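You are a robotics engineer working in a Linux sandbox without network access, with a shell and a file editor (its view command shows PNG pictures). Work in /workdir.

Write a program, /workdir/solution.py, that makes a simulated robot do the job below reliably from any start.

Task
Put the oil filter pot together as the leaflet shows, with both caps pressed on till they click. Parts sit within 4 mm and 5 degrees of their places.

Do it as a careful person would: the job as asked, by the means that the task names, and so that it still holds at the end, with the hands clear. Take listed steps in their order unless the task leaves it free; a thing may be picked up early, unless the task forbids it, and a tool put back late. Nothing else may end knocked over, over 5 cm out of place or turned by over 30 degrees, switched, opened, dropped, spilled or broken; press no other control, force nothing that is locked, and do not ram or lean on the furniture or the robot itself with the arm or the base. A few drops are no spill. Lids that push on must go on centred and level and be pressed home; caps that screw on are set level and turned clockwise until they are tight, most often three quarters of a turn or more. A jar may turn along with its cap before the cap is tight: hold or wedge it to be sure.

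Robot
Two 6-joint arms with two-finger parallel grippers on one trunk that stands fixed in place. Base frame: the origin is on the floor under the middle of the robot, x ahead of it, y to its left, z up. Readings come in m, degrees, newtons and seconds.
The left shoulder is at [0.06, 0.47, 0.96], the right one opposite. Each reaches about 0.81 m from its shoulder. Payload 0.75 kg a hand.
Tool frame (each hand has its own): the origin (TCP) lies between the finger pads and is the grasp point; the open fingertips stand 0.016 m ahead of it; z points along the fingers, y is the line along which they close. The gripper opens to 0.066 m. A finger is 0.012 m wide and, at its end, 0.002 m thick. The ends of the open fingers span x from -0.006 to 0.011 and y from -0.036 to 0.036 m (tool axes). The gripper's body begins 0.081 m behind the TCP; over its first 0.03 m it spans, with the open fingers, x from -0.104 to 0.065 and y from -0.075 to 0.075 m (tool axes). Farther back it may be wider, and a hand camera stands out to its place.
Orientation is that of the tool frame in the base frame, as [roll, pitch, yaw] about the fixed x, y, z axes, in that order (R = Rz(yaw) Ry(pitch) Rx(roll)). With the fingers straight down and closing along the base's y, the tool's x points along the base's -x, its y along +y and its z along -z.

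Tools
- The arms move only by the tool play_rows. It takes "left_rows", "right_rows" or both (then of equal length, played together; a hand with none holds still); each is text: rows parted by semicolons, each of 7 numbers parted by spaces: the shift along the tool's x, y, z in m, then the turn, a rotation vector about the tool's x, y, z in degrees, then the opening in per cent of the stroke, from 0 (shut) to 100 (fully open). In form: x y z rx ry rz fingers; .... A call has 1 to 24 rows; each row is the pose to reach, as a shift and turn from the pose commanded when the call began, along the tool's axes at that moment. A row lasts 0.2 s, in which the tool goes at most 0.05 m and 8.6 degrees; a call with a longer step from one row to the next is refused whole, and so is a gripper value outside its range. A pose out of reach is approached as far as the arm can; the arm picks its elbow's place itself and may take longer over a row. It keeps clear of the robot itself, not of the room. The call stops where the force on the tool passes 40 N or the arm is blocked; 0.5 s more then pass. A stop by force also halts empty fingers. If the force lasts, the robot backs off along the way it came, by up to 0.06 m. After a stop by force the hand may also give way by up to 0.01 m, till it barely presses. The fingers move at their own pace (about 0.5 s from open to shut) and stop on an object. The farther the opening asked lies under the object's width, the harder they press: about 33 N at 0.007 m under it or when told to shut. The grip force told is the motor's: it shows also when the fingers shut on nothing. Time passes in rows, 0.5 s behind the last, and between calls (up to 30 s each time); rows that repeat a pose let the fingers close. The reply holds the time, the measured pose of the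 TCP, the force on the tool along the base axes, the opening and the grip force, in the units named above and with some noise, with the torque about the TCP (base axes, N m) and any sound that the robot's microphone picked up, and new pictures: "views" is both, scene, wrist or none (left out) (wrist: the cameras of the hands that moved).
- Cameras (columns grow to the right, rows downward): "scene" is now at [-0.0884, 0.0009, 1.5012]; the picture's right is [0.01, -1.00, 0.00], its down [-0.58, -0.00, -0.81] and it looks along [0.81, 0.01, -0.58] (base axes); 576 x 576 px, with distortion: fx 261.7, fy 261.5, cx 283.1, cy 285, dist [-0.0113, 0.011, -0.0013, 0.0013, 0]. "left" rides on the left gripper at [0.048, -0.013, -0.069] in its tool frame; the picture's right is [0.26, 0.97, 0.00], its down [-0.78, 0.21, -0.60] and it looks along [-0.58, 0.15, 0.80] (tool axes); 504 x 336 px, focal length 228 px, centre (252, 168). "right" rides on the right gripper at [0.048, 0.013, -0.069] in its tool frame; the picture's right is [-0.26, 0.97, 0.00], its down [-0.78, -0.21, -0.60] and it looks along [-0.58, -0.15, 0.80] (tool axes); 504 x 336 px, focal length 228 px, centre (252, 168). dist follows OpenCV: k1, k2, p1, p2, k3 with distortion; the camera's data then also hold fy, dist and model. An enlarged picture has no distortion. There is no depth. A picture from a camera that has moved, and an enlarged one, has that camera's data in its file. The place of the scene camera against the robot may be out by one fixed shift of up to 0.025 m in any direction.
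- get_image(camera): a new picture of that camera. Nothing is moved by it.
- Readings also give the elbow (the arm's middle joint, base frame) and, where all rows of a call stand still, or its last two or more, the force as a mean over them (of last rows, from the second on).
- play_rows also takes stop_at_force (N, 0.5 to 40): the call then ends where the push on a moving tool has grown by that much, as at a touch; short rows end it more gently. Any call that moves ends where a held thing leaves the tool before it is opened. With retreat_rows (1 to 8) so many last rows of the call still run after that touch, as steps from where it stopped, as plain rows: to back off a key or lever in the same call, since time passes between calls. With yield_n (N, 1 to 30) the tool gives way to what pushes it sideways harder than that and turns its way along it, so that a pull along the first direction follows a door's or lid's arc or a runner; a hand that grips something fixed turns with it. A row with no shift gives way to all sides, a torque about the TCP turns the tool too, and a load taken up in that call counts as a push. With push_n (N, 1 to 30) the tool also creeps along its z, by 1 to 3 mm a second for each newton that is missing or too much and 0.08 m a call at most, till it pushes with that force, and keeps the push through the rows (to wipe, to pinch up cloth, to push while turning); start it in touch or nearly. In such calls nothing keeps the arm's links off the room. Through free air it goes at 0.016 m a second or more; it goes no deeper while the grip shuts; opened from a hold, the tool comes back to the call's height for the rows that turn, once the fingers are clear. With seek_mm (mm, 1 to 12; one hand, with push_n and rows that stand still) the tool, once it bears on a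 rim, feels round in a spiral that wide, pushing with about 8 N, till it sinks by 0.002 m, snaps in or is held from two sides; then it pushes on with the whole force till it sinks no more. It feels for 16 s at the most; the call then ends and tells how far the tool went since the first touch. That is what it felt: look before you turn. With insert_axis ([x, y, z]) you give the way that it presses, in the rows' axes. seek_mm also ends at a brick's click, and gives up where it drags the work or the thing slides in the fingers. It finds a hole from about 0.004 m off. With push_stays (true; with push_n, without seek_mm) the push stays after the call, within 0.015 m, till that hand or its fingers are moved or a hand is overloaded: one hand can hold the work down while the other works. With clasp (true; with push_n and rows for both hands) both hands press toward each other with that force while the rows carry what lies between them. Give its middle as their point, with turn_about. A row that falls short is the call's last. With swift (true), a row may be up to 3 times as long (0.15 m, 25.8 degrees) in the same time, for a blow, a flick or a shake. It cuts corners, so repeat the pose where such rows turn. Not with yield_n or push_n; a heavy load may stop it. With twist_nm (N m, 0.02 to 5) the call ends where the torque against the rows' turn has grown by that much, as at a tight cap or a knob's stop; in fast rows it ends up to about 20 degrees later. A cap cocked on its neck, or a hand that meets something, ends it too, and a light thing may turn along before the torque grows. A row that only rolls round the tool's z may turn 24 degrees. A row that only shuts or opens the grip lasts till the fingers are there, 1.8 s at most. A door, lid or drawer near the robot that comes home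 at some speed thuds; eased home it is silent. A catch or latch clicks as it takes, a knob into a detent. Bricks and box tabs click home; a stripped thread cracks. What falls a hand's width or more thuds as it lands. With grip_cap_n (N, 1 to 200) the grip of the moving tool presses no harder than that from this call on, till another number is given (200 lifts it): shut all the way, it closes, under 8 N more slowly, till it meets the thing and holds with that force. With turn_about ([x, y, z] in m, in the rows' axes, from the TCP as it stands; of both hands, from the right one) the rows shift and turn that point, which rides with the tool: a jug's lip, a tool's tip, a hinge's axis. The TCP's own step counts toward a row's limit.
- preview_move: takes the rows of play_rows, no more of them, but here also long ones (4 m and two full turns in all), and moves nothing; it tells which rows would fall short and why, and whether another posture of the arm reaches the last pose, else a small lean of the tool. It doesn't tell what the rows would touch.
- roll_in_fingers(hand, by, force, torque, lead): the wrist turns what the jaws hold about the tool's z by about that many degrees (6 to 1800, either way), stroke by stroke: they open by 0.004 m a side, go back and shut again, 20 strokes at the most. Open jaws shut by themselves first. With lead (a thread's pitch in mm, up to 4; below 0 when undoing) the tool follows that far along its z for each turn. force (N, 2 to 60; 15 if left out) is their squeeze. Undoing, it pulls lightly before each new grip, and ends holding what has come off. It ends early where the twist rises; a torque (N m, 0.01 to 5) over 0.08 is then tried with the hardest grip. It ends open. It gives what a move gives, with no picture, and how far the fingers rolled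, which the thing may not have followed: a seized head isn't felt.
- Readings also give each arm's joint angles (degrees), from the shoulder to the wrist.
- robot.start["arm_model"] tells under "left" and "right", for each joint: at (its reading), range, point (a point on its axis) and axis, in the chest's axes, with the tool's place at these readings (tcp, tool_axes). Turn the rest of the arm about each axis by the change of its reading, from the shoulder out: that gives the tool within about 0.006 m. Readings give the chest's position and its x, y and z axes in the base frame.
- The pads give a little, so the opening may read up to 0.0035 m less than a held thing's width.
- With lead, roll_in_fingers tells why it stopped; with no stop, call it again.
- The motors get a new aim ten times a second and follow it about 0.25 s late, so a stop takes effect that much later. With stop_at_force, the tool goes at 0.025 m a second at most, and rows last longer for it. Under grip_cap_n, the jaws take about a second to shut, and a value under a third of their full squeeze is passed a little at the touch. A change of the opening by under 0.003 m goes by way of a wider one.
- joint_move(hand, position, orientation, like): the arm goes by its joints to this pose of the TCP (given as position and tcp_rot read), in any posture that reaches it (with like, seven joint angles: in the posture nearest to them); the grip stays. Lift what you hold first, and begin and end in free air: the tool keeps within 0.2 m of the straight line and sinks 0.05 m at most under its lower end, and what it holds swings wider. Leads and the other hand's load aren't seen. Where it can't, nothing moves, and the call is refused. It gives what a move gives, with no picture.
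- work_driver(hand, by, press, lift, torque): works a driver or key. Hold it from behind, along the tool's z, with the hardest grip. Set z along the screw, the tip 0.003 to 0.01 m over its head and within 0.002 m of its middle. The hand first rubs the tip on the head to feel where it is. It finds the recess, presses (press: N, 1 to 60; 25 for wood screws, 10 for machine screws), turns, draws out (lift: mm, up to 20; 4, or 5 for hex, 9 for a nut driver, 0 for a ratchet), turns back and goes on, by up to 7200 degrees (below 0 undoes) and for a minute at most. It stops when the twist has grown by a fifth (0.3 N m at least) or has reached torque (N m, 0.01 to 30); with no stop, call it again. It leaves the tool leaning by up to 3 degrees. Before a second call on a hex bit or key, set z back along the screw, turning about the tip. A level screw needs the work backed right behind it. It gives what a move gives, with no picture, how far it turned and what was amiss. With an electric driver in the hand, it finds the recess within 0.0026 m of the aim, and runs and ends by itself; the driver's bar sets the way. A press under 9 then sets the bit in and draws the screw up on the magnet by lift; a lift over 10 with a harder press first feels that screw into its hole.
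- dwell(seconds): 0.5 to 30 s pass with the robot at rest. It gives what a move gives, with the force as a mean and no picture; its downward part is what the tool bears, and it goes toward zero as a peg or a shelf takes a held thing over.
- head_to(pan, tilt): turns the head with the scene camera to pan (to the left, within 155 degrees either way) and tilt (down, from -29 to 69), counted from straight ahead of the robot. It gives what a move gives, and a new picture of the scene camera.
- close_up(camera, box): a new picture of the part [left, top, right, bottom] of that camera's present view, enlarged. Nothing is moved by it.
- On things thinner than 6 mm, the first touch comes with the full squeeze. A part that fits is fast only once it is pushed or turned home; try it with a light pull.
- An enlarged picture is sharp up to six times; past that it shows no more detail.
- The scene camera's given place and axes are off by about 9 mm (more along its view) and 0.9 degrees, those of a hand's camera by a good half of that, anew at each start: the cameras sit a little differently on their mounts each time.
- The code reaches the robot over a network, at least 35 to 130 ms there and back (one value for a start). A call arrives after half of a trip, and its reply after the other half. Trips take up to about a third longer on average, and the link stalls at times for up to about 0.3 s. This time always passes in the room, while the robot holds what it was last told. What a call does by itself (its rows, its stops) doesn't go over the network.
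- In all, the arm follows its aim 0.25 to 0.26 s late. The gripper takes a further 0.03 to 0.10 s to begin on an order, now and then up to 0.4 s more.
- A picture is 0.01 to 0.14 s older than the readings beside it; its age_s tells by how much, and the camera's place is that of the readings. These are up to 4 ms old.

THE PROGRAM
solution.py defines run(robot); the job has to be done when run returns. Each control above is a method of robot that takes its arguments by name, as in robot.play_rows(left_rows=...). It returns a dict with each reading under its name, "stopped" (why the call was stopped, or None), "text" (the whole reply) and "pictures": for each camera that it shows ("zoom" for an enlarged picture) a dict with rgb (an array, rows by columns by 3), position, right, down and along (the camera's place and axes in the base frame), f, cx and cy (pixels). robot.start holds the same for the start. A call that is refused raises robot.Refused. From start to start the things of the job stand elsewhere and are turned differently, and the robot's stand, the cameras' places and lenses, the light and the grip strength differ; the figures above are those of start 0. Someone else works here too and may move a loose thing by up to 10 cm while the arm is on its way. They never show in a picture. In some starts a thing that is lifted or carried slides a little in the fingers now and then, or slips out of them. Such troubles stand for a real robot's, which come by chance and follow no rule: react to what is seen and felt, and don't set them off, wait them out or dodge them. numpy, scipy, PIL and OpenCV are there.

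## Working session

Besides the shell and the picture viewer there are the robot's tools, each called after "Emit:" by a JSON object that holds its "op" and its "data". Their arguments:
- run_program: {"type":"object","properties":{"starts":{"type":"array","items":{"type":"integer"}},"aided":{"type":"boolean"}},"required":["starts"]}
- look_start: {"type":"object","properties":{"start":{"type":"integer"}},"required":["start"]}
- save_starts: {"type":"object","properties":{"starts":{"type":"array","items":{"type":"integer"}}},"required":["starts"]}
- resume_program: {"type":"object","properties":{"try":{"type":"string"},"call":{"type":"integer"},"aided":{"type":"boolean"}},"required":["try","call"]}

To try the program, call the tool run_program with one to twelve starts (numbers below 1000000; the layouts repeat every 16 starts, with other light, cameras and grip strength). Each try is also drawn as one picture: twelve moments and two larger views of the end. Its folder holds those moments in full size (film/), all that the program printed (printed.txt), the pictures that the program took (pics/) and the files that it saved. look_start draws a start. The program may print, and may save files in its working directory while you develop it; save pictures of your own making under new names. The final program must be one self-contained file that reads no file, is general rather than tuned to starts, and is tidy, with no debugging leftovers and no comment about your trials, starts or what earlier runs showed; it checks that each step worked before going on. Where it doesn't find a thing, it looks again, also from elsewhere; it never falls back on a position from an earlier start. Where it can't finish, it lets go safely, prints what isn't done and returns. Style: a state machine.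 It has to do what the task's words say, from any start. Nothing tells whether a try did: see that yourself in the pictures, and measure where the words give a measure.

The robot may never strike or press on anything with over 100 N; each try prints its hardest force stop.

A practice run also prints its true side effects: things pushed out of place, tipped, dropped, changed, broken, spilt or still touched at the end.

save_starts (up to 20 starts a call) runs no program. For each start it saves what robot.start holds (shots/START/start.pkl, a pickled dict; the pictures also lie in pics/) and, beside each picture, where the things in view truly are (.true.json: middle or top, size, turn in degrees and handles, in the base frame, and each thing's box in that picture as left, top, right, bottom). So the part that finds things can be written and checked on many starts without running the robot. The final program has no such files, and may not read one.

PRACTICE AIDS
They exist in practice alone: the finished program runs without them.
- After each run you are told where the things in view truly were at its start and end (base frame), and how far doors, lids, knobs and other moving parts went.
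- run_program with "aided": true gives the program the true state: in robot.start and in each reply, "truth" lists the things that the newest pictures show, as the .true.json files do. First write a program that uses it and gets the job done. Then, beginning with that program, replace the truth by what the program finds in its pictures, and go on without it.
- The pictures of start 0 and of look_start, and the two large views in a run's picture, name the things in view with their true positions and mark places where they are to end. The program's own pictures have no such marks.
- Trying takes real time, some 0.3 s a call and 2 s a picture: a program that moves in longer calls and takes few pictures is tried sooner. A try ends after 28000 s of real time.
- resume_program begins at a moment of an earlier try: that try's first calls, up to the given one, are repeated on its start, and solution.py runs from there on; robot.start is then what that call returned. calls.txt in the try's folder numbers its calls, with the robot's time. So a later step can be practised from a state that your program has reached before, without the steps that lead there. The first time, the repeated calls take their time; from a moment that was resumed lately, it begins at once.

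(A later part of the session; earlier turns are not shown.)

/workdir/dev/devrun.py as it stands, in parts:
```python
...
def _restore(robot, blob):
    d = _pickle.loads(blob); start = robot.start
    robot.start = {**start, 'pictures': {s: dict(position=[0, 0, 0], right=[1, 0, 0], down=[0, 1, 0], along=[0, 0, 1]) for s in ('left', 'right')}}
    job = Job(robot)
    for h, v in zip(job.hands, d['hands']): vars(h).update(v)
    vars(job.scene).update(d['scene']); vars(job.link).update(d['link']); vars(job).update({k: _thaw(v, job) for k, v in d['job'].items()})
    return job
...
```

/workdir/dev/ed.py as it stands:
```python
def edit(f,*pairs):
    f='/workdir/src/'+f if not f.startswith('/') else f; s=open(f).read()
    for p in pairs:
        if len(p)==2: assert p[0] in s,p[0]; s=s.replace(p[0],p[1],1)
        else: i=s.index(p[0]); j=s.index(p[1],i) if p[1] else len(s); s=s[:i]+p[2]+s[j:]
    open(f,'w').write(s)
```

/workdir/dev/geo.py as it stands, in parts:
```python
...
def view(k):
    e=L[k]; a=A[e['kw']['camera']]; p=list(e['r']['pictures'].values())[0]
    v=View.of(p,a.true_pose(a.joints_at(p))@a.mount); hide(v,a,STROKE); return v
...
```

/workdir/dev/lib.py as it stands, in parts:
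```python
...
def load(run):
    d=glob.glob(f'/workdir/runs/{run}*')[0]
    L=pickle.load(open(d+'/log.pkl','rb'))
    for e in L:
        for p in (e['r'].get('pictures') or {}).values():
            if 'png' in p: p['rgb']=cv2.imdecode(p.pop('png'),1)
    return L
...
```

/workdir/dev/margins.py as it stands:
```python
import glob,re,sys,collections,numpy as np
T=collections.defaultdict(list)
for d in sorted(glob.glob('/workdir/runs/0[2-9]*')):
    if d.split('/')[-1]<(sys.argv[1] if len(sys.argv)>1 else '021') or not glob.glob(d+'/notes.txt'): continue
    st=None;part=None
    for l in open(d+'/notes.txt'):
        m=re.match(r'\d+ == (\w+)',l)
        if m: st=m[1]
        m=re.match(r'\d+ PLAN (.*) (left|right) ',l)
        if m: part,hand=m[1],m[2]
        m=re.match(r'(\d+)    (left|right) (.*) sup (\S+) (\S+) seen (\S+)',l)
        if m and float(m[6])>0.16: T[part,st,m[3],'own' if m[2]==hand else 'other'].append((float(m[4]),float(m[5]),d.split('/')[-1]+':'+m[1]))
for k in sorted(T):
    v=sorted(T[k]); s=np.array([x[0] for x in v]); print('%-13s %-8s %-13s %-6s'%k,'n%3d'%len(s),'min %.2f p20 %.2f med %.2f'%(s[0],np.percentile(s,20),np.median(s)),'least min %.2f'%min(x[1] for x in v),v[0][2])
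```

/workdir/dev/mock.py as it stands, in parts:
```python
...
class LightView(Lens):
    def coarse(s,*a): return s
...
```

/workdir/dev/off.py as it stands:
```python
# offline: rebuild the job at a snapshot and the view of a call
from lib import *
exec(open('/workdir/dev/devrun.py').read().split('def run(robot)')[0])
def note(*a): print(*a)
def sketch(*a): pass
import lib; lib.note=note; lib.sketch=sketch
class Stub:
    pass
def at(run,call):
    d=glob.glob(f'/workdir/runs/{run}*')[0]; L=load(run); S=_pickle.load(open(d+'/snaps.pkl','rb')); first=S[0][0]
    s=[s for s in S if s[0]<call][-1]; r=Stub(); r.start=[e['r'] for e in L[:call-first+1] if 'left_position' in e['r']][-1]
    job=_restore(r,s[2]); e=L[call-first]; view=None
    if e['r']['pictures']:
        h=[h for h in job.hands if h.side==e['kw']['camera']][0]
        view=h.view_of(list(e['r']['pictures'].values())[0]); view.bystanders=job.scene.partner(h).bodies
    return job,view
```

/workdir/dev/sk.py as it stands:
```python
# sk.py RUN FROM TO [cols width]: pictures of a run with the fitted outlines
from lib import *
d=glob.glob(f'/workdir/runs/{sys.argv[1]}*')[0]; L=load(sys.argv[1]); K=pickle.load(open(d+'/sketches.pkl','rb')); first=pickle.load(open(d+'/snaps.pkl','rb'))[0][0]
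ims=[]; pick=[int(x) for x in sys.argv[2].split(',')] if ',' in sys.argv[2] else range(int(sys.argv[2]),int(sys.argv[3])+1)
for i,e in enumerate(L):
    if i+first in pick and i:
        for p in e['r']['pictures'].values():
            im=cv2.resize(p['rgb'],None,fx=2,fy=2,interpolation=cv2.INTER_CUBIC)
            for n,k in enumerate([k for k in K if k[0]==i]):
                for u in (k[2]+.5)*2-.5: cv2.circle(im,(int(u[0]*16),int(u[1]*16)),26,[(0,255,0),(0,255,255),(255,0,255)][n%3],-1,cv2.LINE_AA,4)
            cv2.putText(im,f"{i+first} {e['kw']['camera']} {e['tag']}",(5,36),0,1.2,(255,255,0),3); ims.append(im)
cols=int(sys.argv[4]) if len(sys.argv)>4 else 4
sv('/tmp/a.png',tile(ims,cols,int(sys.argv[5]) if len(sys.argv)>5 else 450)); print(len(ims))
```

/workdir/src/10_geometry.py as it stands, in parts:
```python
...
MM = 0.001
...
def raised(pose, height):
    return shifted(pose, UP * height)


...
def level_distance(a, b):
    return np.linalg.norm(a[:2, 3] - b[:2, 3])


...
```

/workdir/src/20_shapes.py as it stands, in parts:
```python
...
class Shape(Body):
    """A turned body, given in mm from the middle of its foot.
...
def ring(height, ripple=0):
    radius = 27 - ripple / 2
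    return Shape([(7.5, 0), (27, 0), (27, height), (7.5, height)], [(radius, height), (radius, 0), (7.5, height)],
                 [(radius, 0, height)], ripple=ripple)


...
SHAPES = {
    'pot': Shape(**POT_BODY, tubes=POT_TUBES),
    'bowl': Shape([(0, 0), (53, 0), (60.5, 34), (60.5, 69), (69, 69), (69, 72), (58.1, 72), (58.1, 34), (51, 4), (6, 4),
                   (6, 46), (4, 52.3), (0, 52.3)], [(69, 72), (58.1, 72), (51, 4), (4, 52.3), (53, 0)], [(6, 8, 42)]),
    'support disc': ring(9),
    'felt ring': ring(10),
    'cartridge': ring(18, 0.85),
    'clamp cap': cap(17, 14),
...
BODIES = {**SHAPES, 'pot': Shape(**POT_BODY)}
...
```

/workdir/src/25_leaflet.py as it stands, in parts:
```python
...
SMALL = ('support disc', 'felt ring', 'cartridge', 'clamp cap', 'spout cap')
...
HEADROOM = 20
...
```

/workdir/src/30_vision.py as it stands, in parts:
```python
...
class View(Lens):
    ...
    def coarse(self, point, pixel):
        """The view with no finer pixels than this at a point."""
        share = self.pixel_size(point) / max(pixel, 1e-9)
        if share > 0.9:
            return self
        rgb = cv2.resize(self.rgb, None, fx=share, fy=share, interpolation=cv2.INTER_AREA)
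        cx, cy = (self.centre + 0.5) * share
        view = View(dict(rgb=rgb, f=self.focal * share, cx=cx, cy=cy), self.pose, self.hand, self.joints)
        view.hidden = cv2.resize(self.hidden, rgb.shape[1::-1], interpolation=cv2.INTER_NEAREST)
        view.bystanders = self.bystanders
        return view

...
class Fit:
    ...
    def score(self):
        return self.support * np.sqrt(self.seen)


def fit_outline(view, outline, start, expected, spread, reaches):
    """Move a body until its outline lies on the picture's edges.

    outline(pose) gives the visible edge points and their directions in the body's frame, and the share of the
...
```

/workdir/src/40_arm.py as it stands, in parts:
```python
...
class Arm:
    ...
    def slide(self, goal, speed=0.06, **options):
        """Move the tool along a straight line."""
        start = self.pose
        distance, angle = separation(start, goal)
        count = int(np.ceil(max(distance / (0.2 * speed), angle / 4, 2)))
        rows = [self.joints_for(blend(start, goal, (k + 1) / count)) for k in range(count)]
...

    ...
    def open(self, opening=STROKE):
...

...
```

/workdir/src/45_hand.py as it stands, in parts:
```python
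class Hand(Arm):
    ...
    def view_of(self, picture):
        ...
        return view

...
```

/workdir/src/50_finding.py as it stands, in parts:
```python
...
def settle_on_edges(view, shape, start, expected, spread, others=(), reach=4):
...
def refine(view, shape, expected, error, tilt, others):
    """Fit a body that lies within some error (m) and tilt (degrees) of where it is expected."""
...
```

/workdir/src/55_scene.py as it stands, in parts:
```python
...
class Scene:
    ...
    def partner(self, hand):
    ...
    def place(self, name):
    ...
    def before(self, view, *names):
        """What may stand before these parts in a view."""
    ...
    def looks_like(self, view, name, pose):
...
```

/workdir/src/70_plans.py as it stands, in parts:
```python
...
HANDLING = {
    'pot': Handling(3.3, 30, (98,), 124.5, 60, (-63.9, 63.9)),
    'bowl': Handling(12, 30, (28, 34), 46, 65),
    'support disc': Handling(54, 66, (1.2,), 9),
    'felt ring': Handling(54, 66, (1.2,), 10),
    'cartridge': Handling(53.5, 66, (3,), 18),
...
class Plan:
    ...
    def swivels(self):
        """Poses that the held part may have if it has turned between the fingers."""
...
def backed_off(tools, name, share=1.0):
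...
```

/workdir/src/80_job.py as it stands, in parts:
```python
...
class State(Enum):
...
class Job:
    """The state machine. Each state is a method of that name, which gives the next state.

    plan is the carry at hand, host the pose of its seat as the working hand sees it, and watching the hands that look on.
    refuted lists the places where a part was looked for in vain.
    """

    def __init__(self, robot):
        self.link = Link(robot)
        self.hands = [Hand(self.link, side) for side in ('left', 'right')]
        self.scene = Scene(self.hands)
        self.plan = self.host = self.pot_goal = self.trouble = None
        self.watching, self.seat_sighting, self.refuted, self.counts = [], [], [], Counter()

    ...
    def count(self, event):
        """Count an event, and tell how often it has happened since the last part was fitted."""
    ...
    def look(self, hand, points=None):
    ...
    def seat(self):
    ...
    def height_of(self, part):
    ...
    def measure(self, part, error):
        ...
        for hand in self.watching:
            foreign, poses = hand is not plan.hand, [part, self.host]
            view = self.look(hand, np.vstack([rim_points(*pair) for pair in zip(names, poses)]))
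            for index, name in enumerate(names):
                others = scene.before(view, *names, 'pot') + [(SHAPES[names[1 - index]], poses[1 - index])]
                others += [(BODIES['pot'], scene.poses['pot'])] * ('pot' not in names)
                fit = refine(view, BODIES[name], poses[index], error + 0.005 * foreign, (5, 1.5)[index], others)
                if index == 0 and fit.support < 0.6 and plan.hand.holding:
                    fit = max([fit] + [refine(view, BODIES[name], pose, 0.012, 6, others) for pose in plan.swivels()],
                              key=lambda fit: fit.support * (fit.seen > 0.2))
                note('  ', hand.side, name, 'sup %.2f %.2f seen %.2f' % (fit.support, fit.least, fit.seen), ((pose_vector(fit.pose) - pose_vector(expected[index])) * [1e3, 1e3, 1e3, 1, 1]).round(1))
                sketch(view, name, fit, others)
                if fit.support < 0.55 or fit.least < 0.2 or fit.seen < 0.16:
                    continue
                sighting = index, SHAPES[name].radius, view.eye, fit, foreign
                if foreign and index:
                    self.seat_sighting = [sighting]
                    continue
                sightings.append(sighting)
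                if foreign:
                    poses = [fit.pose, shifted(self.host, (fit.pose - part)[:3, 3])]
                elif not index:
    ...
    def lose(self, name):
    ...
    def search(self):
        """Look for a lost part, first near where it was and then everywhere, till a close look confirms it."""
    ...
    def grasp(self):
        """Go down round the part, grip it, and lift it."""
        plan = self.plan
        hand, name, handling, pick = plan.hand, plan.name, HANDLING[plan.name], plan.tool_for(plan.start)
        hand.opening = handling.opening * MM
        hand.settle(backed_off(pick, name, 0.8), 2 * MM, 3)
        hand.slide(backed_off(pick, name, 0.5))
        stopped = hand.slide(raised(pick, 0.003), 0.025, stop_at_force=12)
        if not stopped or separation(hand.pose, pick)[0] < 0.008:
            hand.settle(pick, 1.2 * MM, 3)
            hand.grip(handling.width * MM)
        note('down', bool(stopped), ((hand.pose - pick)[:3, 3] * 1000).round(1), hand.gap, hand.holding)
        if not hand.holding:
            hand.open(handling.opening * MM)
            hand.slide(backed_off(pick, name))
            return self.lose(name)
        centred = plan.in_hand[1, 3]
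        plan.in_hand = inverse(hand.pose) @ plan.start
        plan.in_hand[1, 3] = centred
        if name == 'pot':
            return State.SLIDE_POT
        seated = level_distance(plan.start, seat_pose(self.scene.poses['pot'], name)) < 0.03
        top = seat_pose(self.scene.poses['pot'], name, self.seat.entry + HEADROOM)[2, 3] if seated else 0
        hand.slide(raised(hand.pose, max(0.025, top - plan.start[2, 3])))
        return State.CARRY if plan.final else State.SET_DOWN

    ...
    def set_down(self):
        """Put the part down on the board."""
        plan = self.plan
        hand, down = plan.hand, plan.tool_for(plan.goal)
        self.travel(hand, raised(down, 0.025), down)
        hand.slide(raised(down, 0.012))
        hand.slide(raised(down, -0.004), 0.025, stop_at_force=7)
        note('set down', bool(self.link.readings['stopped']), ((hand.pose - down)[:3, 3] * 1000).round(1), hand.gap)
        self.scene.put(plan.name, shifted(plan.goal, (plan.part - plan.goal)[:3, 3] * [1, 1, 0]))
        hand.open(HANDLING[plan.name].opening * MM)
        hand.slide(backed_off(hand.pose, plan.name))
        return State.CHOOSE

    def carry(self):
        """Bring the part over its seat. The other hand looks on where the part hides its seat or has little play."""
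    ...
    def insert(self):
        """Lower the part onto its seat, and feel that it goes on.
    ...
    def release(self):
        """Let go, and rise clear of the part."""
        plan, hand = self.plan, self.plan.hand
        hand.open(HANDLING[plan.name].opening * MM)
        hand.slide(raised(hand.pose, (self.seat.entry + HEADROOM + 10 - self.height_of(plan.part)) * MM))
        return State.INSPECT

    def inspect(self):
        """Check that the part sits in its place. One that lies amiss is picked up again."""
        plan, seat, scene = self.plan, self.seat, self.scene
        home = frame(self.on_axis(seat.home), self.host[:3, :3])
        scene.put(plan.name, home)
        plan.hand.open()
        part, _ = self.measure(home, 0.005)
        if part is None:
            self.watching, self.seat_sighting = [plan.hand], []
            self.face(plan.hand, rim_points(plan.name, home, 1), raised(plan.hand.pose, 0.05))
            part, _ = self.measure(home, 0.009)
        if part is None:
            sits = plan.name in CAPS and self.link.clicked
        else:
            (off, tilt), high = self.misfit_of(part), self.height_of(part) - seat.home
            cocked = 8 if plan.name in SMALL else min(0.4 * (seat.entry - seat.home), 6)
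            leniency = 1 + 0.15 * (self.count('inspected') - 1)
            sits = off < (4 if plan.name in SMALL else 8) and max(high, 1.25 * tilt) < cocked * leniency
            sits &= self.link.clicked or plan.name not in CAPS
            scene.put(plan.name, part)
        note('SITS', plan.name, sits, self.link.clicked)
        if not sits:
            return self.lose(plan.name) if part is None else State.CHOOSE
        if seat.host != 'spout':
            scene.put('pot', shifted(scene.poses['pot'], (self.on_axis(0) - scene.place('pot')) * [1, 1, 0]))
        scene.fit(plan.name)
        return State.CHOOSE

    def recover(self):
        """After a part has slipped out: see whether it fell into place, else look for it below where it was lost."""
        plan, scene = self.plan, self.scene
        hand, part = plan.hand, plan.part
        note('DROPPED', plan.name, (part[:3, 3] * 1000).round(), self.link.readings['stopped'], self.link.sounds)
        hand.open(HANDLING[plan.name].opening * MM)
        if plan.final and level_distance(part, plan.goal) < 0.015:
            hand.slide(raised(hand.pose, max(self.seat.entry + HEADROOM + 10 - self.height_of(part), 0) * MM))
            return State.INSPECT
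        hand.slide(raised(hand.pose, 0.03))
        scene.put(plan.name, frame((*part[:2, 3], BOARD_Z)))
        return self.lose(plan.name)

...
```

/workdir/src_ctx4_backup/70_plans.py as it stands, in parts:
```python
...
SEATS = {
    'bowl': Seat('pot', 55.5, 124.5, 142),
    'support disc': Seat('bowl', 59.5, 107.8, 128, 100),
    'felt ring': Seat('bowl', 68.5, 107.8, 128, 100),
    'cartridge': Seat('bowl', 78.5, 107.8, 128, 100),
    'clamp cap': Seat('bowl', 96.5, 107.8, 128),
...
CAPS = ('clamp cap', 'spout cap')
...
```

```bash
cd /workdir/dev && export OMP_NUM_THREADS=1 OPENBLAS_NUM_THREADS=1; grep -n "def load" -A8 lib.py; cat > cart.py <<'E'
from off import *
import lib
def cases(name,runs,tags=('ALIGN','INSPECT','APPROACH')):
    out=[]
    for run in runs:
        d=glob.glob(f'/workdir/runs/{run}*')[0]; K=pickle.load(open(d+'/sketches.pkl','rb')); L=load(run); S=pickle.load(open(d+'/snaps.pkl','rb'))
        for k in K:
            e=L[k[0]]
            if k[1]!=name or e['tag'] not in tags: continue
            s=[s for s in S if s[0]<k[0]][-1]; r=Stub(); r.start=[x['r'] for x in L[:k[0]+1] if 'left_position' in x['r']][-1]
            job=_restore(r,s[2]); h=[h for h in job.hands if h.side==e['kw']['camera']][0]
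            if job.plan.name!=name: continue
            v=h.view_of(list(e['r']['pictures'].values())[0]); v.bystanders=job.scene.partner(h).bodies; v.pose=k[4]; Sc=job.scene
            if e['tag']=='APPROACH': o=Sc.before(v,name)
            else:
                host=SEATS[name].host; hp=[q[3] for q in K if q[0]==k[0] and q[1]==host][0]
                o=Sc.before(v,name,host,'pot')+[(SHAPES[host],hp)]+[(BODIES['pot'],Sc.poses['pot'])]*(host!='pot')
            out.append((run,k[0],e['tag'],h is job.plan.hand,v,k[3],o))
    return out
if __name__=='__main__':
    C=cases('cartridge',['021','022','023','024','025_start15','025_start2','026_start5','026_start6','026_start7'])
    def ev(shape,keep):
        R=[]
        for run,c,tag,own,v,P,o in C:
            w=v.coarse(P[:3,3],shape.ripple)
            if keep: w.grain=min(w.grain,v.grain)
            f=settle_on_edges(w,shape,P,P,[.003]*3+[3,3,1],o,4); R.append((f.support,f.least))
        return np.array(R)
    def mk(rad,hole,rip): return Shape([(7.5,0),(27,0),(27,18),(7.5,18)],[(rad,18),(rad,0),(hole,18)],[(rad,0,18)],ripple=rip)
    tags=np.array([c[2] for c in C]); base=ev(mk(26.6,7.5,.85),0); ok=base[:,1]>.22
    for rad,hole,rip,keep in ((26.6,7.5,.85,0),(26.6,7.5,.85,1),(26.6,7,.85,1),(26.6,6.7,.85,1),(26.6,6.4,.85,1),(26.3,6.7,.85,1),(26.9,6.7,.85,1),(26.6,6.7,1.1,1),(26.6,6.7,.65,1),(26.6,6.7,1.4,1)):
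        R=ev(mk(rad,hole,rip),keep); print(rad,hole,rip,keep,*['%s %.2f/%.2f/%.2f'%(t,*np.percentile(R[(tags==t)&ok,0],(0,20,50))) for t in ('APPROACH','ALIGN','INSPECT')])
E
python3 cart.py
```

```text
5:def load(run):
6-    d=glob.glob(f'/workdir/runs/{run}*')[0]
7-    L=pickle.load(open(d+'/log.pkl','rb'))
8-    for e in L:
9-        for p in (e['r'].get('pictures') or {}).values():
10-            if 'png' in p: p['rgb']=cv2.imdecode(p.pop('png'),1)
11-    return L
12-def sv(f,im): cv2.imwrite(f,im[...,::-1])
13-def dots(v,Xs,k=1,col=(0,255,0),im=None):Traceback (most recent call last):
  File "/workdir/dev/cart.py", line 21, in <module>
    C=cases('cartridge',['021','022','023','024','025_start15','025_start2','026_start5','026_start6','026_start7'])
  File "/workdir/dev/cart.py", line 11, in cases
    job=_restore(r,s[2]); h=[h for h in job.hands if h.side==e['kw']['camera']][0]
        ^^^^^^^^
NameError: name '_restore' is not defined
```

```bash
cd /workdir/dev && export OMP_NUM_THREADS=1 OPENBLAS_NUM_THREADS=1; sed -i 's/^import lib$/import lib\nfrom off import _restore/' cart.py; python3 cart.py
```

```text
26.6 7.5 0.85 0 APPROACH 0.64/0.69/0.72 ALIGN 0.42/0.51/0.62 INSPECT 0.47/0.52/0.62
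26.6 7.5 0.85 1 APPROACH 0.64/0.69/0.72 ALIGN 0.45/0.54/0.66 INSPECT 0.53/0.58/0.63
26.6 7 0.85 1 APPROACH 0.68/0.75/0.78 ALIGN 0.45/0.57/0.69 INSPECT 0.51/0.57/0.63
26.6 6.7 0.85 1 APPROACH 0.69/0.75/0.78 ALIGN 0.44/0.58/0.71 INSPECT 0.49/0.55/0.63
26.6 6.4 0.85 1 APPROACH 0.71/0.74/0.77 ALIGN 0.42/0.59/0.69 INSPECT 0.47/0.53/0.63
26.3 6.7 0.85 1 APPROACH 0.69/0.73/0.77 ALIGN 0.45/0.57/0.68 INSPECT 0.49/0.57/0.62
26.9 6.7 0.85 1 APPROACH 0.72/0.74/0.80 ALIGN 0.48/0.59/0.71 INSPECT 0.49/0.56/0.63
26.6 6.7 1.1 1 APPROACH 0.71/0.75/0.82 ALIGN 0.53/0.64/0.74 INSPECT 0.50/0.54/0.65
26.6 6.7 0.65 1 APPROACH 0.61/0.65/0.68 ALIGN 0.39/0.53/0.62 INSPECT 0.45/0.49/0.58
26.6 6.7 1.4 1 APPROACH 0.74/0.80/0.85 ALIGN 0.46/0.64/0.76 INSPECT 0.50/0.60/0.67
```

```bash
cd /workdir/dev && export OMP_NUM_THREADS=1 OPENBLAS_NUM_THREADS=1; cat > /tmp/e2.py <<'E'
import sys; sys.path.insert(0,'/workdir/dev')
from ed import edit
edit('20_shapes.py',
("""    radius = 27 - ripple / 2
    return Shape([(7.5, 0), (27, 0), (27, height), (7.5, height)], [(radius, height), (radius, 0), (7.5, height)],""",
"""    radius, hole = 27 - ripple / 4, 7.5 - ripple / 2
    return Shape([(7.5, 0), (27, 0), (27, height), (7.5, height)], [(radius, height), (radius, 0), (hole, height)],"""),
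("ring(18, 0.85)", "ring(18, 1.1)"))
edit('30_vision.py',
("        view.bystanders = self.bystanders\n", "        view.bystanders, view.grain = self.bystanders, min(view.grain, self.grain)\n"),
("""        return self.support * np.sqrt(self.seen)
""", """        return self.support * np.sqrt(self.seen)

    @property
    def credible(self):
        return self.support > 0.5 and self.least > 0.2 and self.seen > 0.16
"""))
edit('80_job.py',
("""                    fit = max([fit] + [refine(view, BODIES[name], pose, 0.012, 6, others) for pose in plan.swivels()],
                              key=lambda fit: fit.support * (fit.seen > 0.2))
""", """                    swivelled = [refine(view, BODIES[name], pose, 0.012, 6, others) for pose in plan.swivels()]
                    fit = max([fit] + [other for other in swivelled if other.credible and other.support > fit.support + 0.12],
                              key=lambda fit: fit.support)
"""),
("                if fit.support < 0.55 or fit.least < 0.2 or fit.seen < 0.16:\n", "                if not fit.credible:\n"),
("""        plan, hand = self.plan, self.plan.hand
        hand.open(HANDLING[plan.name].opening * MM)
        hand.slide(raised(hand.pose, (self.seat.entry + HEADROOM + 10 - self.height_of(plan.part)) * MM))
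""", """        plan, hand = self.plan, self.plan.hand
        self.depth = self.seat.entry - self.height_of(plan.part)
        hand.open(HANDLING[plan.name].opening * MM)
        hand.slide(raised(hand.pose, max(self.depth + HEADROOM + 10, 0) * MM))
"""),
("""        if part is None:
            sits = plan.name in CAPS and self.link.clicked
        else:
""", """        if part is None and plan.name in CAPS:
            sits = self.link.clicked
        elif part is None:
            sits = plan.name in SMALL and self.depth > 3 and scene.looks_like(self.look(plan.hand), plan.name, home)
        else:
"""),
('''        """Check that the part sits in its place. One that lies amiss is picked up again."""''',
'''        """Check that the part sits in its place. One that lies amiss is picked up again.

        Where its outline doesn't show, a cap must have clicked, and a ring must show its colour round the post.
        """'''),
("""        hand.open(HANDLING[plan.name].opening * MM)
        if plan.final and level_distance(part, plan.goal) < 0.015:
            hand.slide(raised(hand.pose, max(self.seat.entry + HEADROOM + 10 - self.height_of(part), 0) * MM))
            return State.INSPECT
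""", """        if plan.final and level_distance(part, plan.goal) < 0.015:
            return State.RELEASE
        hand.open(HANDLING[plan.name].opening * MM)
"""),
("self.plan = self.host = self.pot_goal = self.trouble = None", "self.plan = self.host = self.depth = self.pot_goal = self.trouble = None"),
("""    refuted lists the places where a part was looked for in vain.""", """    depth is how far into its seat the part was let go, and refuted lists the places where a part was looked for in vain."""),
("""            hand.slide(backed_off(pick, name))
            return self.lose(name)
""", """            hand.slide(backed_off(pick, name))
            self.refuted += [(name, plan.start)] * (self.count('missed') % 3 == 0)
            return self.lose(name)
"""),
)
E
python3 /tmp/e2.py; ./mk.sh; cat > slips.py <<'E'
import glob,re,sys,numpy as np
for d in sorted(glob.glob('/workdir/runs/0[2-9]*')):
    if d.split('/')[-1]<(sys.argv[1] if len(sys.argv)>1 else '021') or not glob.glob(d+'/notes.txt'): continue
    for l in open(d+'/notes.txt'):
        m=re.match(r'\d+ == (\w+)',l)
        if m: st=m[1]
        m=re.match(r'\d+ PLAN (.*) (left|right) ',l)
        if m: part,hand=m[1],m[2]
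        m=re.match(r'(\d+)    (left|right) (.*) sup (\S+) (\S+) seen (\S+) \[(.*)\]',l)
        if m and st=='ALIGN' and m[2]==hand and m[3]==part and float(m[4])>.6 and float(m[5])>.25:
            x=np.array(m[7].split(),float)
            if np.linalg.norm(x[:3])>4.5 or np.linalg.norm(x[3:])>4.5: print(d.split('/')[-1],l.strip())
        if re.search('DROPPED|HEARD (?!snap)|closely .* False|short',l): print(d.split('/')[-1],l.strip()[:150])
E
python3 slips.py
```

```text
023_start13 333 closely left bowl False
024_start4 153 closely left strainer False
024_start4 155 closely left strainer False
024_start4 239    left spout cap sup 0.87 0.78 seen 0.76 [-1.7  1.3 -1.5  2.5  5.2]
024_start4 246    left spout cap sup 0.85 0.74 seen 0.68 [ 1.2 -1.2  0.9 -3.3 -3.1]
025_start15 78 closely left support disc False
025_start15 80 closely left support disc False
025_start2 99    left cartridge sup 0.70 0.56 seen 0.83 [-0.2 -0.3 -4.9 -1.  -0.6]
025_start2 160    right lid sup 0.79 0.49 seen 0.46 [ 3.1  3.9 -0.2 -2.2  2. ]
026_start6 126    left clamp cap sup 0.87 0.75 seen 0.73 [-1.3  0.1  0.1 -4.3  3.3]
026_start7 47 closely left bowl False
026_start7 49 closely left bowl False
026_start7 160 closely left cartridge False
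026_start7 162 closely left cartridge False
```

Emit:
{"op": "run_program", "data": {"starts": [23,8,12]}}

```text
start 23: the program ran to its end; ended at 447 s after 253 calls; force stops 0; side effects: none; picture: runs/027_start23/film.png
truly, at the start (base frame, m): oil filter pot middle [0.483, 0.007, 0.988], turned 44.0 degrees; filter bowl middle [0.562, 0.39, 0.962], turned 1.0 degrees; support disc middle [0.428, 0.384, 0.93], turned -16.0 degrees; felt filter ring middle [0.546, 0.272, 0.931], turned -173.0 degrees; charcoal cartridge middle [0.426, 0.277, 0.935], turned 20.0 degrees; mesh strainer middle [0.508, -0.219, 0.941], turned -90.0 degrees; oil pot lid middle [0.492, -0.403, 0.951], turned -14.0 degrees; clamp cap middle [0.442, 0.189, 0.933], turned -170.0 degrees; spout cap middle [0.507, 0.17, 0.935], turned -163.0 degrees; oil pot leaflet middle [0.51, -0.742, 1.047], turned -89.0 degrees
truly, at the end (base frame, m): oil filter pot middle [0.475, 0.061, 0.988], turned 23.0 degrees; filter bowl middle [0.474, 0.059, 1.018], turned -45.0 degrees; support disc middle [0.474, 0.059, 0.99], turned -131.0 degrees; felt filter ring middle [0.474, 0.059, 1.0], turned -148.0 degrees; charcoal cartridge middle [0.474, 0.058, 1.014], turned -56.0 degrees; mesh strainer middle [0.475, 0.058, 1.055], turned -35.0 degrees; oil pot lid middle [0.474, 0.058, 1.075], turned 121.0 degrees; clamp cap middle [0.474, 0.059, 1.031], turned -145.0 degrees; spout cap middle [0.377, 0.02, 1.038], turned -99.0 degrees
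truly, parts that move: utensil drawer slides from 0 (shut) to 380 (open) mm: 0 at the start, 0 to 0 on the way, 0 at the end; middle drawer slides from 0 (shut) to 380 (open) mm: 0 at the start, 0 to 0 on the way, 0 at the end; narrow drawer slides from 0 (shut) to 380 (open) mm: 0 at the start, 0 to 0 on the way, 0 at the end
Done: all parts are in place, and both caps have clicked.

start 8: the program ran to its end; ended at 418 s after 252 calls; force stops 0; side effects: none; picture: runs/027_start8/film.png
truly, at the start (base frame, m): oil filter pot middle [0.47, -0.034, 0.988], turned -89.0 degrees; filter bowl middle [0.507, 0.406, 0.962], turned -167.0 degrees; support disc middle [0.438, 0.143, 0.93], turned -108.0 degrees; felt filter ring middle [0.485, 0.234, 0.931], turned 147.0 degrees; charcoal cartridge middle [0.375, 0.326, 0.935], turned 0.0 degrees; mesh strainer middle [0.458, -0.25, 0.941], turned -89.0 degrees; oil pot lid middle [0.46, -0.422, 0.951], turned -89.0 degrees; clamp cap middle [0.56, 0.247, 0.929], turned -165.0 degrees; spout cap middle [0.521, 0.13, 0.935], turned -146.0 degrees; oil pot board middle [0.455, -0.032, 0.92], turned -89.0 degrees
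truly, at the end (base frame, m): oil filter pot middle [0.41, 0.01, 0.988], turned -79.0 degrees; filter bowl middle [0.408, 0.013, 1.018], turned 154.0 degrees; felt filter ring middle [0.408, 0.013, 1.0], turned 126.0 degrees; charcoal cartridge middle [0.407, 0.013, 1.014], turned -142.0 degrees; mesh strainer middle [0.409, 0.013, 1.055], turned -31.0 degrees; oil pot lid middle [0.409, 0.014, 1.075], turned -30.0 degrees; clamp cap middle [0.408, 0.013, 1.031], turned 111.0 degrees; spout cap middle [0.39, 0.114, 1.038], turned 166.0 degrees
truly, parts that move: utensil drawer slides from 0 (shut) to 380 (open) mm: 0 at the start, 0 to 0 on the way, 0 at the end; middle drawer slides from 0 (shut) to 380 (open) mm: 0 at the start, 0 to 0 on the way, 0 at the end; narrow drawer slides from 0 (shut) to 380 (open) mm: 0 at the start, 0 to 0 on the way, 0 at the end
Done: all parts are in place, and both caps have clicked.

start 12: the program ran to its end; ended at 383 s after 219 calls; force stops 0; side effects: none; picture: runs/027_start12/film.png
truly, at the start (base frame, m): oil filter pot middle [0.392, 0.09, 0.988], turned -167.0 degrees; filter bowl middle [0.419, 0.542, 0.962], turned 176.0 degrees; support disc middle [0.497, 0.223, 0.93], turned 81.0 degrees; felt filter ring middle [0.445, 0.385, 0.931], turned -90.0 degrees; charcoal cartridge middle [0.306, 0.394, 0.935], turned 37.0 degrees; mesh strainer middle [0.437, -0.1, 0.941], turned 97.0 degrees; oil pot lid middle [0.401, -0.261, 0.951], turned 87.0 degrees; clamp cap middle [0.523, 0.313, 0.921], turned -77.0 degrees; spout cap middle [0.51, 0.394, 0.923], turned -94.0 degrees; oil pot leaflet middle [0.411, -0.603, 1.047], turned -86.0 degrees; oil pot board middle [0.395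, 0.12, 0.92], turned -90.0 degrees; tongs middle [0.6, 0.245, 0.929], turned -86.0 degrees; sheet of paper towel middle [0.605, -0.46, 0.914], its own corners [[0.53, -0.32, 0.914], [0.53, -0.6, 0.914], [0.68, -0.6, 0.914], [0.68, -0.32, 0.915]], 100% lying open; deep fryer heat dial middle [0.698, -0.565, 1.004], turned to 270.0 degrees (shut 270.0, open 0.0); corner drawer middle [0.477, -0.609, 0.772], slid to 0.0 (shut 0.0, open 0.38)
truly, at the end (base frame, m): oil filter pot middle [0.392, 0.09, 0.988], turned -168.0 degrees; filter bowl middle [0.395, 0.092, 1.018], turned 109.0 degrees; support disc middle [0.395, 0.092, 0.99], turned 121.0 degrees; felt filter ring middle [0.394, 0.091, 1.0], turned -28.0 degrees; charcoal cartridge middle [0.395, 0.091, 1.014], turned -1.0 degrees; mesh strainer middle [0.395, 0.092, 1.055], turned 149.0 degrees; oil pot lid middle [0.395, 0.092, 1.075], turned 139.0 degrees; spout cap middle [0.496, 0.112, 1.038], turned 168.0 degrees; oil pot leaflet middle [0.411, -0.603, 1.047], turned -86.0 degrees
truly, parts that move: deep fryer heat dial turns from 270 (shut) to 0 (open) degrees: 270 at the start, 270 to 270 on the way, 270 at the end; corner drawer slides from 0 (shut) to 380 (open) mm: 0 at the start, 0 to 0 on the way, 0 at the end; utensil drawer slides from 0 (shut) to 380 (open) mm: 0 at the start, 0 to 0 on the way, 0 at the end; middle drawer slides from 0 (shut) to 380 (open) mm: 0 at the start, 0 to 0 on the way, 0 at the end
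Done: all parts are in place, and both caps have clicked.
```

```bash
cd /workdir/dev; python3 slips.py 027; python3 margins.py 027 | awk '{for(i=1;i<=NF;i++) if($i=="min" && $(i+1)<0.6 && $(i-1)!="least") {print; break}}'; cat > gist.sh <<'E'
#!/bin/bash
# gist.sh RUN...: plans, failed checks and other events
for r in "$@"; do for d in /workdir/runs/$r*; do echo "## $(basename $d)"; cut -c1-130 $d/notes.txt | grep "PLAN\|SITS\|closely.*False$\|search\|HEARD\|short\|DROP\|REACH\|down.*False$\|votes.* 0\.[0-4]" | grep -v "SITS [a-z ]* True\|HEARD snap" | sed 's/ lean /\//; s/\[.*//; s/PLAN //; s/ True / /; s/ False \([0-9]\)/ RELAY \1/; s/ left / L /; s/ right / R /' | tr '\n' ';'; echo; done; done
E
chmod +x gist.sh; ./gist.sh 026 027
```

```text
spout cap     ALIGN    spout         own    n  3 min 0.19 p20 0.45 med 0.84 least min 0.11 027_start8:222
## 026_start5
25 pot L RELAY 1.4/25 ;37 search pot L 0.75 0.82 ;42 bowl L 2.6/20 ;63 support disc L 7.0/25 ;81 felt ring L 3.6/15 ;99 cartridge L 3.3/15 ;122 clamp cap L 1.2/15 ;142 strainer R 5.1/40 ;169 lid R 5.3/45 ;214 spout cap L 0.6/0 ;
## 026_start6
25 votes support disc 9 0.34;25 votes cartridge 9 0.4;25 search support disc R 0.76 0.83 ;28 bowl L 2.1/20 ;52 support disc L 4.3/15 ;55 support disc L 4.1/15 ;73 felt ring L 3.4/15 ;95 cartridge L 3.5/15 ;117 clamp cap L 1.8/15 ;137 strainer L 4.5/45 ;166 lid R RELAY 3.6/10 ;179 lid L 2.3/30 ;218 SITS lid False False;218 lid L 1.8/25 ;251 spout cap L 0.7/0 ;
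## 026_start7
25 pot L RELAY 3.1/30 ;40 search pot L 0.72 0.79 ;45 bowl L 6.8/30 ;47 closely L bowl False;49 closely L bowl False;49 search bowl L 0.78 0.75 ;51 bowl L 6.8/30 ;74 support disc L 5.2/25 ;92 felt ring L 5.2/25 ;110 cartridge L 5.3/25 ;135 SITS cartridge False False;135 search cartridge R 0.5 0.68 ;136 search cartridge L 0.66 0.65 ;138 search cartridge R 0.72 0.73 ;140 search cartridge L 0.58 0.87 ;142 search cartridge L 0.64 0.82 ;144 search cartridge R 0.64 0.95 ;146 search cartridge R 0.69 0.68 ;148 search cartridge L 0.48 0.82 ;151 search cartridge R 0.72 1.0 ;154 search cartridge L 0.65 0.75 ;158 cartridge L 5.2/25 ;160 closely L cartridge False;162 closely L cartridge False;162 search cartridge L 0.72 0.51 ;163 search cartridge L 0.72 0.81 ;165 search cartridge L 0.63 0.88 ;167 search cartridge R 0.62 0.96 ;170 search cartridge L 0.64 0.91 ;172 search cartridge R 0.66 0.95 ;174 search cartridge L 0.63 0.88 ;176 search cartridge R 0.75 1.0 ;178 search cartridge R 0.69 0.88 ;181 search cartridge L 0.64 0.86 ;183 search cartridge R 0.72 0.97 ;185 search cartridge L 0.74 0.86 ;187 search cartridge L 0.67 0.79 ;189 search cartridge R 0.78 0.85 ;191 search cartridge L 0.71 0.86 ;193 search cartridge L 0.71 0.88 ;194 search cartridge L 0.66 0.88 ;196 search cartridge R 0.66 0.96 ;198 search cartridge L 0.65 0.75 ;200 search cartridge R 0.66 0.95 ;202 search cartridge L 0.62 0.96 ;204 search cartridge R 0.75 1.0 ;206 search cartridge R 0.69 0.88 ;209 search cartridge L 0.64 0.91 ;211 search cartridge R 0.72 0.97 ;213 search cartridge L 0.71 0.84 ;215 search cartridge L 0.63 0.76 ;217 search cartridge R 0.78 0.85 ;
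## 027_start12
25 bowl L 0.6/15 ;48 support disc L 4.5/15 ;65 felt ring L 3.6/10 ;84 cartridge L 3.8/15 ;105 clamp cap L 1.2/5 ;126 strainer R 4.3/45 ;153 lid R 5.4/50 ;189 spout cap L 4.8/35 ;
## 027_start23
25 pot L RELAY 3.3/35 ;40 search pot L 0.71 0.97 ;45 bowl L 6.8/30 ;66 support disc L 5.4/25 ;86 felt ring L 5.3/25 ;107 cartridge L 5.8/30 ;128 clamp cap L 3.0/25 ;149 strainer R 5.2/50 ;180 lid R 6.7/55 ;217 spout cap L 2.6/25 ;
## 027_start8
25 pot R RELAY 1.7/25 ;36 search pot R 0.72 0.86 ;41 bowl L 5.4/30 ;64 support disc L 5.1/25 ;83 felt ring L 4.8/25 ;101 cartridge L 5.0/25 ;120 clamp cap L 4.0/35 ;141 strainer R 3.0/30 ;172 lid R 3.4/35 ;208 spout cap L 1.1/10 ;223 search pot R 0.7 0.88 ;228 spout cap L 0.0/10 ;
```

```bash
cd /workdir/dev && export OMP_NUM_THREADS=1 OPENBLAS_NUM_THREADS=1; awk '$1>=208' ../runs/027_start8/notes.txt | cut -c1-130 | grep -v "== \| go \|nudged" | head -40; echo; awk '$1>=185 && $1<=251' ../runs/026_start6/notes.txt | cut -c1-130 | grep -v "== \| go "; python3 sk.py 027_start8 219,220,222,223 0 2 700; cp /tmp/a.png /tmp/b.png; python3 sk.py 026_start6 208,209,217,218 0 2 700; python3 -c "
from PIL import Image
a,b=Image.open('/tmp/b.png'),Image.open('/tmp/a.png'); print(a.size,b.size)"
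```

```text
208    left lid sup 0.76 0.74 seen 1.00 [-0.5  1.6  2.8 -0.8  0.7]
208    left strainer sup 0.00 0.00 seen 0.00 [-1.3  0.7  2.8  0.   0. ]
208 measured [0, 0, 1] [-0.3 -1.3 -0. ] 123.3 0.1
208 SITS lid True False
208 PLAN spout cap left True 1.1 lean 10 [ 409.  119. 1030.]
210 closely left spout cap [0.1 2.2 2.9 0.1 0.7]
217 down False [-0.8  0.6 -3.3] 0.0218 True
220 face right 0.43 0.83
222    left spout cap sup 0.81 0.63 seen 0.60 [ 0.7  0.3  0.3  1.1 -0.7]
222    left spout sup 0.19 0.11 seen 0.87 [-5.9  2.5 -3.7  0.  -1. ]
223    right spout cap sup 0.86 0.57 seen 0.62 [ 1.9  1.7 -1.9  2.1 -1. ]
223    right spout sup 0.00 0.00 seen 0.00 [  8.7  -6.7 -10.7   0.    0. ]
223 measured [0, 0] [ 0.2 -2.4  0. ] 147.8 1.6
223 search pot right 0.7 0.88 [0.45 0.01 1.1 ]
226 closely right lid [-0.2  0.1 -0.1  0.3  0.2]
226 face right 0.33 0.63
228 spout 100 0.3 0.01
228 PLAN spout cap left True 0.0 lean 10 [ 387.  117. 1028.]
229 face right 0.6 0.85
230    left spout cap sup 0.81 0.75 seen 0.60 [-0.   0.4  0.3  1.7 -0.6]
230    left spout sup 0.89 0.88 seen 0.83 [-0.9 -0.3  1.9 -0.1 -0.3]
231    right spout cap sup 0.81 0.63 seen 0.72 [ 2.  -1.  -0.2  0.7  0.3]
231    right spout sup 0.76 0.63 seen 0.84 [-0.1 -2.2 -2.4 -1.2  0.8]
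231 measured [0, 1, 0, 1] [-2.8 -0.8 -0. ] 147.9 2.0
239    left spout cap sup 0.86 0.71 seen 0.61 [ 0.8  0.3  0.4  0.  -0. ]
239    left spout sup 0.00 0.00 seen 0.00 [0. 0. 0. 0. 0.]
240    right spout cap sup 0.83 0.63 seen 0.74 [ 3.6  1.4 -2.4  0.4 -1.5]
240    right spout sup 0.86 0.68 seen 0.62 [ 1.9  0.5 -2.9  0.2  0.4]
240 measured [0, 0, 1] [-0.8 -0.1  0. ] 125.6 1.4
241 inserted False 105.7 99 [4.9, -3.4, 6.8] [-1.   0.5  0. ] False
242 inserted False 105.2 99 [2.6, -2.4, 8.9] [-1.1  0.5  0. ] False
243 push 9 105.1 [2.0, -1.8, 10.1] [-1.   0.4  0. ] False
244 HEARD snap
244 push 12 104.5 [2.6, -1.5, 13.1] [-0.9  0.6  0. ] True
245 eased 104.6 [1.3, -1.3, 8.4] True
249    left spout cap sup 0.81 0.78 seen 1.00 [-0.2 -0.3  2.5  0.8 -0.2]
249    left spout sup 0.00 0.00 seen 0.00 [0. 0. 0. 0. 0.]
250    right spout cap sup 0.92 0.86 seen 0.83 [ 2.5  0.6  0.3  1.  -1.5]
250    right spout sup 0.00 0.00 seen 0.00 [ 2.8  0.9 -2.1  0.   0. ]
250 measured [0, 0, 1] [ 0.4  0.2 -0. ] 104.8 1.0

186 down False [-0.1  0.5  1.8] 0.0289 True
188 face right 0.27 0.72
190    left lid sup 0.64 0.56 seen 0.46 [ 0.5  1.   0.2  0.3 -0. ]
190    left strainer sup 0.00 0.00 seen 0.00 [0. 0. 0. 0. 0.]
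191    right lid sup 0.74 0.71 seen 0.82 [ 2.1  1.7  1.9 -0.7 -1. ]
191    right strainer sup 0.71 0.67 seen 0.75 [ 3.6 -1.2  2.6 -0.1 -0.4]
191 measured [0, 0, 1] [ 23.7 -24.9  -0.3] 161.4 1.0
194 nudged [ 0.3 -1.1 -0. ] 132.9
195 nudged [ 0.1 -0.5 -0. ] 133.3
196    left lid sup 0.63 0.53 seen 0.48 [ 0.3 -0.  -0.3  0.   0.5]
196    left strainer sup 0.00 0.00 seen 0.00 [0. 0. 0. 0. 0.]
197    right lid sup 0.71 0.66 seen 0.89 [ 2.7  1.5  2.2 -0.9 -0.8]
197    right strainer sup 0.45 0.18 seen 0.29 [ 0.8 -0.9 -3.3 -1.  -0.1]
197 measured [0, 0, 1] [-0.6 -1.3 -0. ] 133.2 0.4
198 nudged [-0.7 -1.3 -0. ] 133.6
199 nudged [-0.6 -1.3 -0. ] 133.9
200 nudged [0.4 0.8 0. ] 134.4
201 nudged [ 0.6  0.2 -0. ] 134.3
202 nudged [ 0.8 -0.2 -0. ] 137.0
203 nudged [ 0.7 -0.1 -0. ] 137.4
204    left lid sup 0.67 0.56 seen 0.47 [ 0.1 -0.1  0.2  0.3  0.2]
204    left strainer sup 0.00 0.00 seen 0.00 [0. 0. 0. 0. 0.]
205    right lid sup 0.74 0.69 seen 0.90 [ 2.4  1.5  2.5 -0.7 -1.2]
205    right strainer sup 0.66 0.61 seen 0.26 [ 2.7  1.1  2.3 -1.  -1. ]
205 measured [0, 0, 1] [ 0.6 -0.1 -0. ] 137.5 0.5
206 inserted True 130.5 124.4 [3.4, -2.4, 1.5] [-0.   0.6  0. ] False
207 inserted False 123.8 124.4 [5.2, -4.1, 4.4] [-0.6  0.5  0. ] False
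208 nudged [ 0.5 -0.3 -0. ] 123.7
209 nudged [ 0.4 -0.4 -0. ] 123.8
210 nudged [ 0.4 -0.4 -0. ] 123.9
211 nudged [ 0.5 -0.5 -0. ] 124.1
212 nudged [-0.9  0.1  0. ] 124.8
213 nudged [-0.8  0.1  0. ] 124.8
217    left lid sup 0.66 0.58 seen 0.55 [-1.   2.2 -0.4 -1.2 -0.8]
217    left strainer sup 0.00 0.00 seen 0.00 [0. 0. 0. 0. 0.]
218    right lid sup 0.68 0.58 seen 1.00 [ 3.1  1.8  2.2 -0.4 -0.9]
218    right strainer sup 0.69 0.22 seen 0.17 [ 2.7  1.4 -3.7 -0.4 -0.8]
218 measured [0, 0, 1] [-1.6 -1.9 -0. ] 127.1 0.9
218 SITS lid False False
218 PLAN lid left True 1.8 lean 25 [ 473.  120. 1049.]
220 closely left lid [ 0.1 -0.6  0.5  0.  -0.4]
226 down False [-0.1  0.5  0.3] 0.0289 True
228 face right 0.36 0.63
229    left lid sup 0.58 0.45 seen 0.49 [ 1.5 -1.5  0.4  1.3  1.8]
229    left strainer sup 0.00 0.00 seen 0.00 [0. 0. 0. 0. 0.]
230    right lid sup 0.75 0.64 seen 0.85 [ 2.4 -0.2  2.4  0.7  0.2]
230    right strainer sup 0.68 0.57 seen 0.69 [ 3.5 -1.   2.4 -0.1 -0.4]
230 measured [0, 0, 1] [ 23.1 -20.8  -0.3] 160.2 1.4
233 nudged [-0.8  0.7  0. ] 134.2
234 nudged [-0.4 -0.9 -0. ] 133.5
235 nudged [-0.2 -1.  -0. ] 134.0
236 nudged [ 0.  -0.9 -0. ] 136.1
237 nudged [ 0.1 -0.9 -0. ] 136.5
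238 nudged [-0.2  1.3  0. ] 134.6
239    left lid sup 0.56 0.42 seen 0.49 [ 0.  -0.5  0.   0.3  0.5]
239    left strainer sup 0.00 0.00 seen 0.00 [0. 0. 0. 0. 0.]
240    right lid sup 0.70 0.63 seen 0.92 [ 1.6  1.7  1.9 -0.7 -1.4]
240    right strainer sup 0.91 0.81 seen 0.18 [ 1.7  1.6  2.1 -0.5 -0.9]
240 measured [0, 0, 1] [-0.4  1.5  0. ] 134.5 0.6
241 nudged [ 0.6 -0.9 -0. ] 133.5
242 nudged [ 0.1 -0.  -0. ] 134.9
243    left lid sup 0.57 0.44 seen 0.49 [-0.3  0.7  0.2 -0.1  0.1]
243    left strainer sup 0.00 0.00 seen 0.00 [0. 0. 0. 0. 0.]
244    right lid sup 0.71 0.64 seen 0.92 [ 1.6  2.1  2.4 -0.8 -1.7]
244    right strainer sup 0.88 0.75 seen 0.18 [ 2.   1.3  2.8 -0.4 -1.5]
244 measured [0, 0, 1] [-0.  -0.7 -0. ] 134.6 0.5
245 inserted False 124.3 124.4 [5.5, -4.9, 1.4] [-1.7  0.5  0. ] False
246 nudged [ 0.1 -0.3 -0. ] 124.2
250    left lid sup 0.63 0.61 seen 0.60 [-2.4  1.8 -0.4 -1.3 -1.2]
250    left strainer sup 0.00 0.00 seen 0.00 [0. 0. 0. 0. 0.]
251    right lid sup 0.69 0.58 seen 1.00 [ 1.7  1.8  2.  -0.5 -1.3]
251    right strainer sup 0.82 0.62 seen 0.16 [ 2.4  0.6 -3.1 -0.1 -1.4]
251 measured [0, 0, 1] [ 0.5 -0.5  0. ] 123.1 0.5
251 SITS lid True False
251 PLAN spout cap left True 0.7 lean 0 [ 468.  224. 1028.]
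2
2
(1400, 466) (1400, 466)
```

View /tmp/b.png

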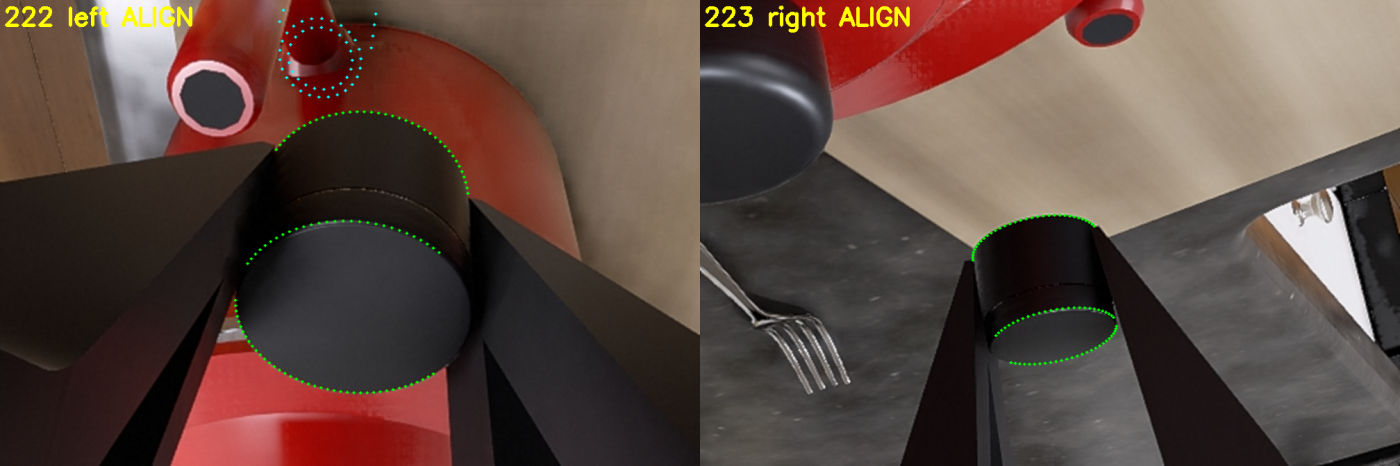

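```bash
cd /workdir/dev && export OMP_NUM_THREADS=1 OPENBLAS_NUM_THREADS=1; awk '$1<=42' ../runs/027_start8/notes.txt | cut -c1-130 | grep -v "== \| go \|nudged\|votes"; grep -h " spout [0-9]" ../runs/02[4-7]*/notes.txt | tr '\n' ';'; python3 sk.py 027_start8 28,38,39,41,226,228 0 3 600
```

```text
25 spout 90 0.86 0.03
25 {'strainer': [458.0, -249.0, 926.0], 'pot': [467.0, -32.0, 926.0], 'bowl': [501.0, 406.0, 926.0], 'lid': [461.0, -421.0, 926.0]
25 PLAN pot right False 1.7 lean 25 [413.  17. 926.]
27 closely right pot [ 1.7  0.8 -0.1 -0.3 -1.2]
32 down False [ 0.3 -0.1 -2.6] 0.0026 True
33 slid None [ 3.1 -4.4  3.4] 0.0026
34 slid [ 3.3 -0.6  1.4] 0.0026
36 search pot right 0.72 0.86 [ 0.47 -0.    1.05]
39 closely right pot [-1.  -0.6  0.  -0.2  0.3]
39 face right 0.41 0.71
41 spout 88 0.61 0.01
41 PLAN bowl left True 5.4 lean 30 [418.  17. 983.]
25 spout 92 0.76 -0.05;25 spout 88 0.74 -0.01;53 spout 84 0.56 0.05;25 spout 88 0.39 -0.18;25 spout 90 0.41 -0.13;42 spout 88 0.15 0.01;25 spout 92 0.55 -0.09;25 spout 226 0.66 -0.04;45 spout 200 0.2 0.03;25 spout 12 0.79 -0.19;25 spout 224 0.67 -0.02;45 spout 204 0.26 -0.1;25 spout 90 0.86 0.03;41 spout 88 0.61 0.01;228 spout 100 0.3 0.01;5
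```

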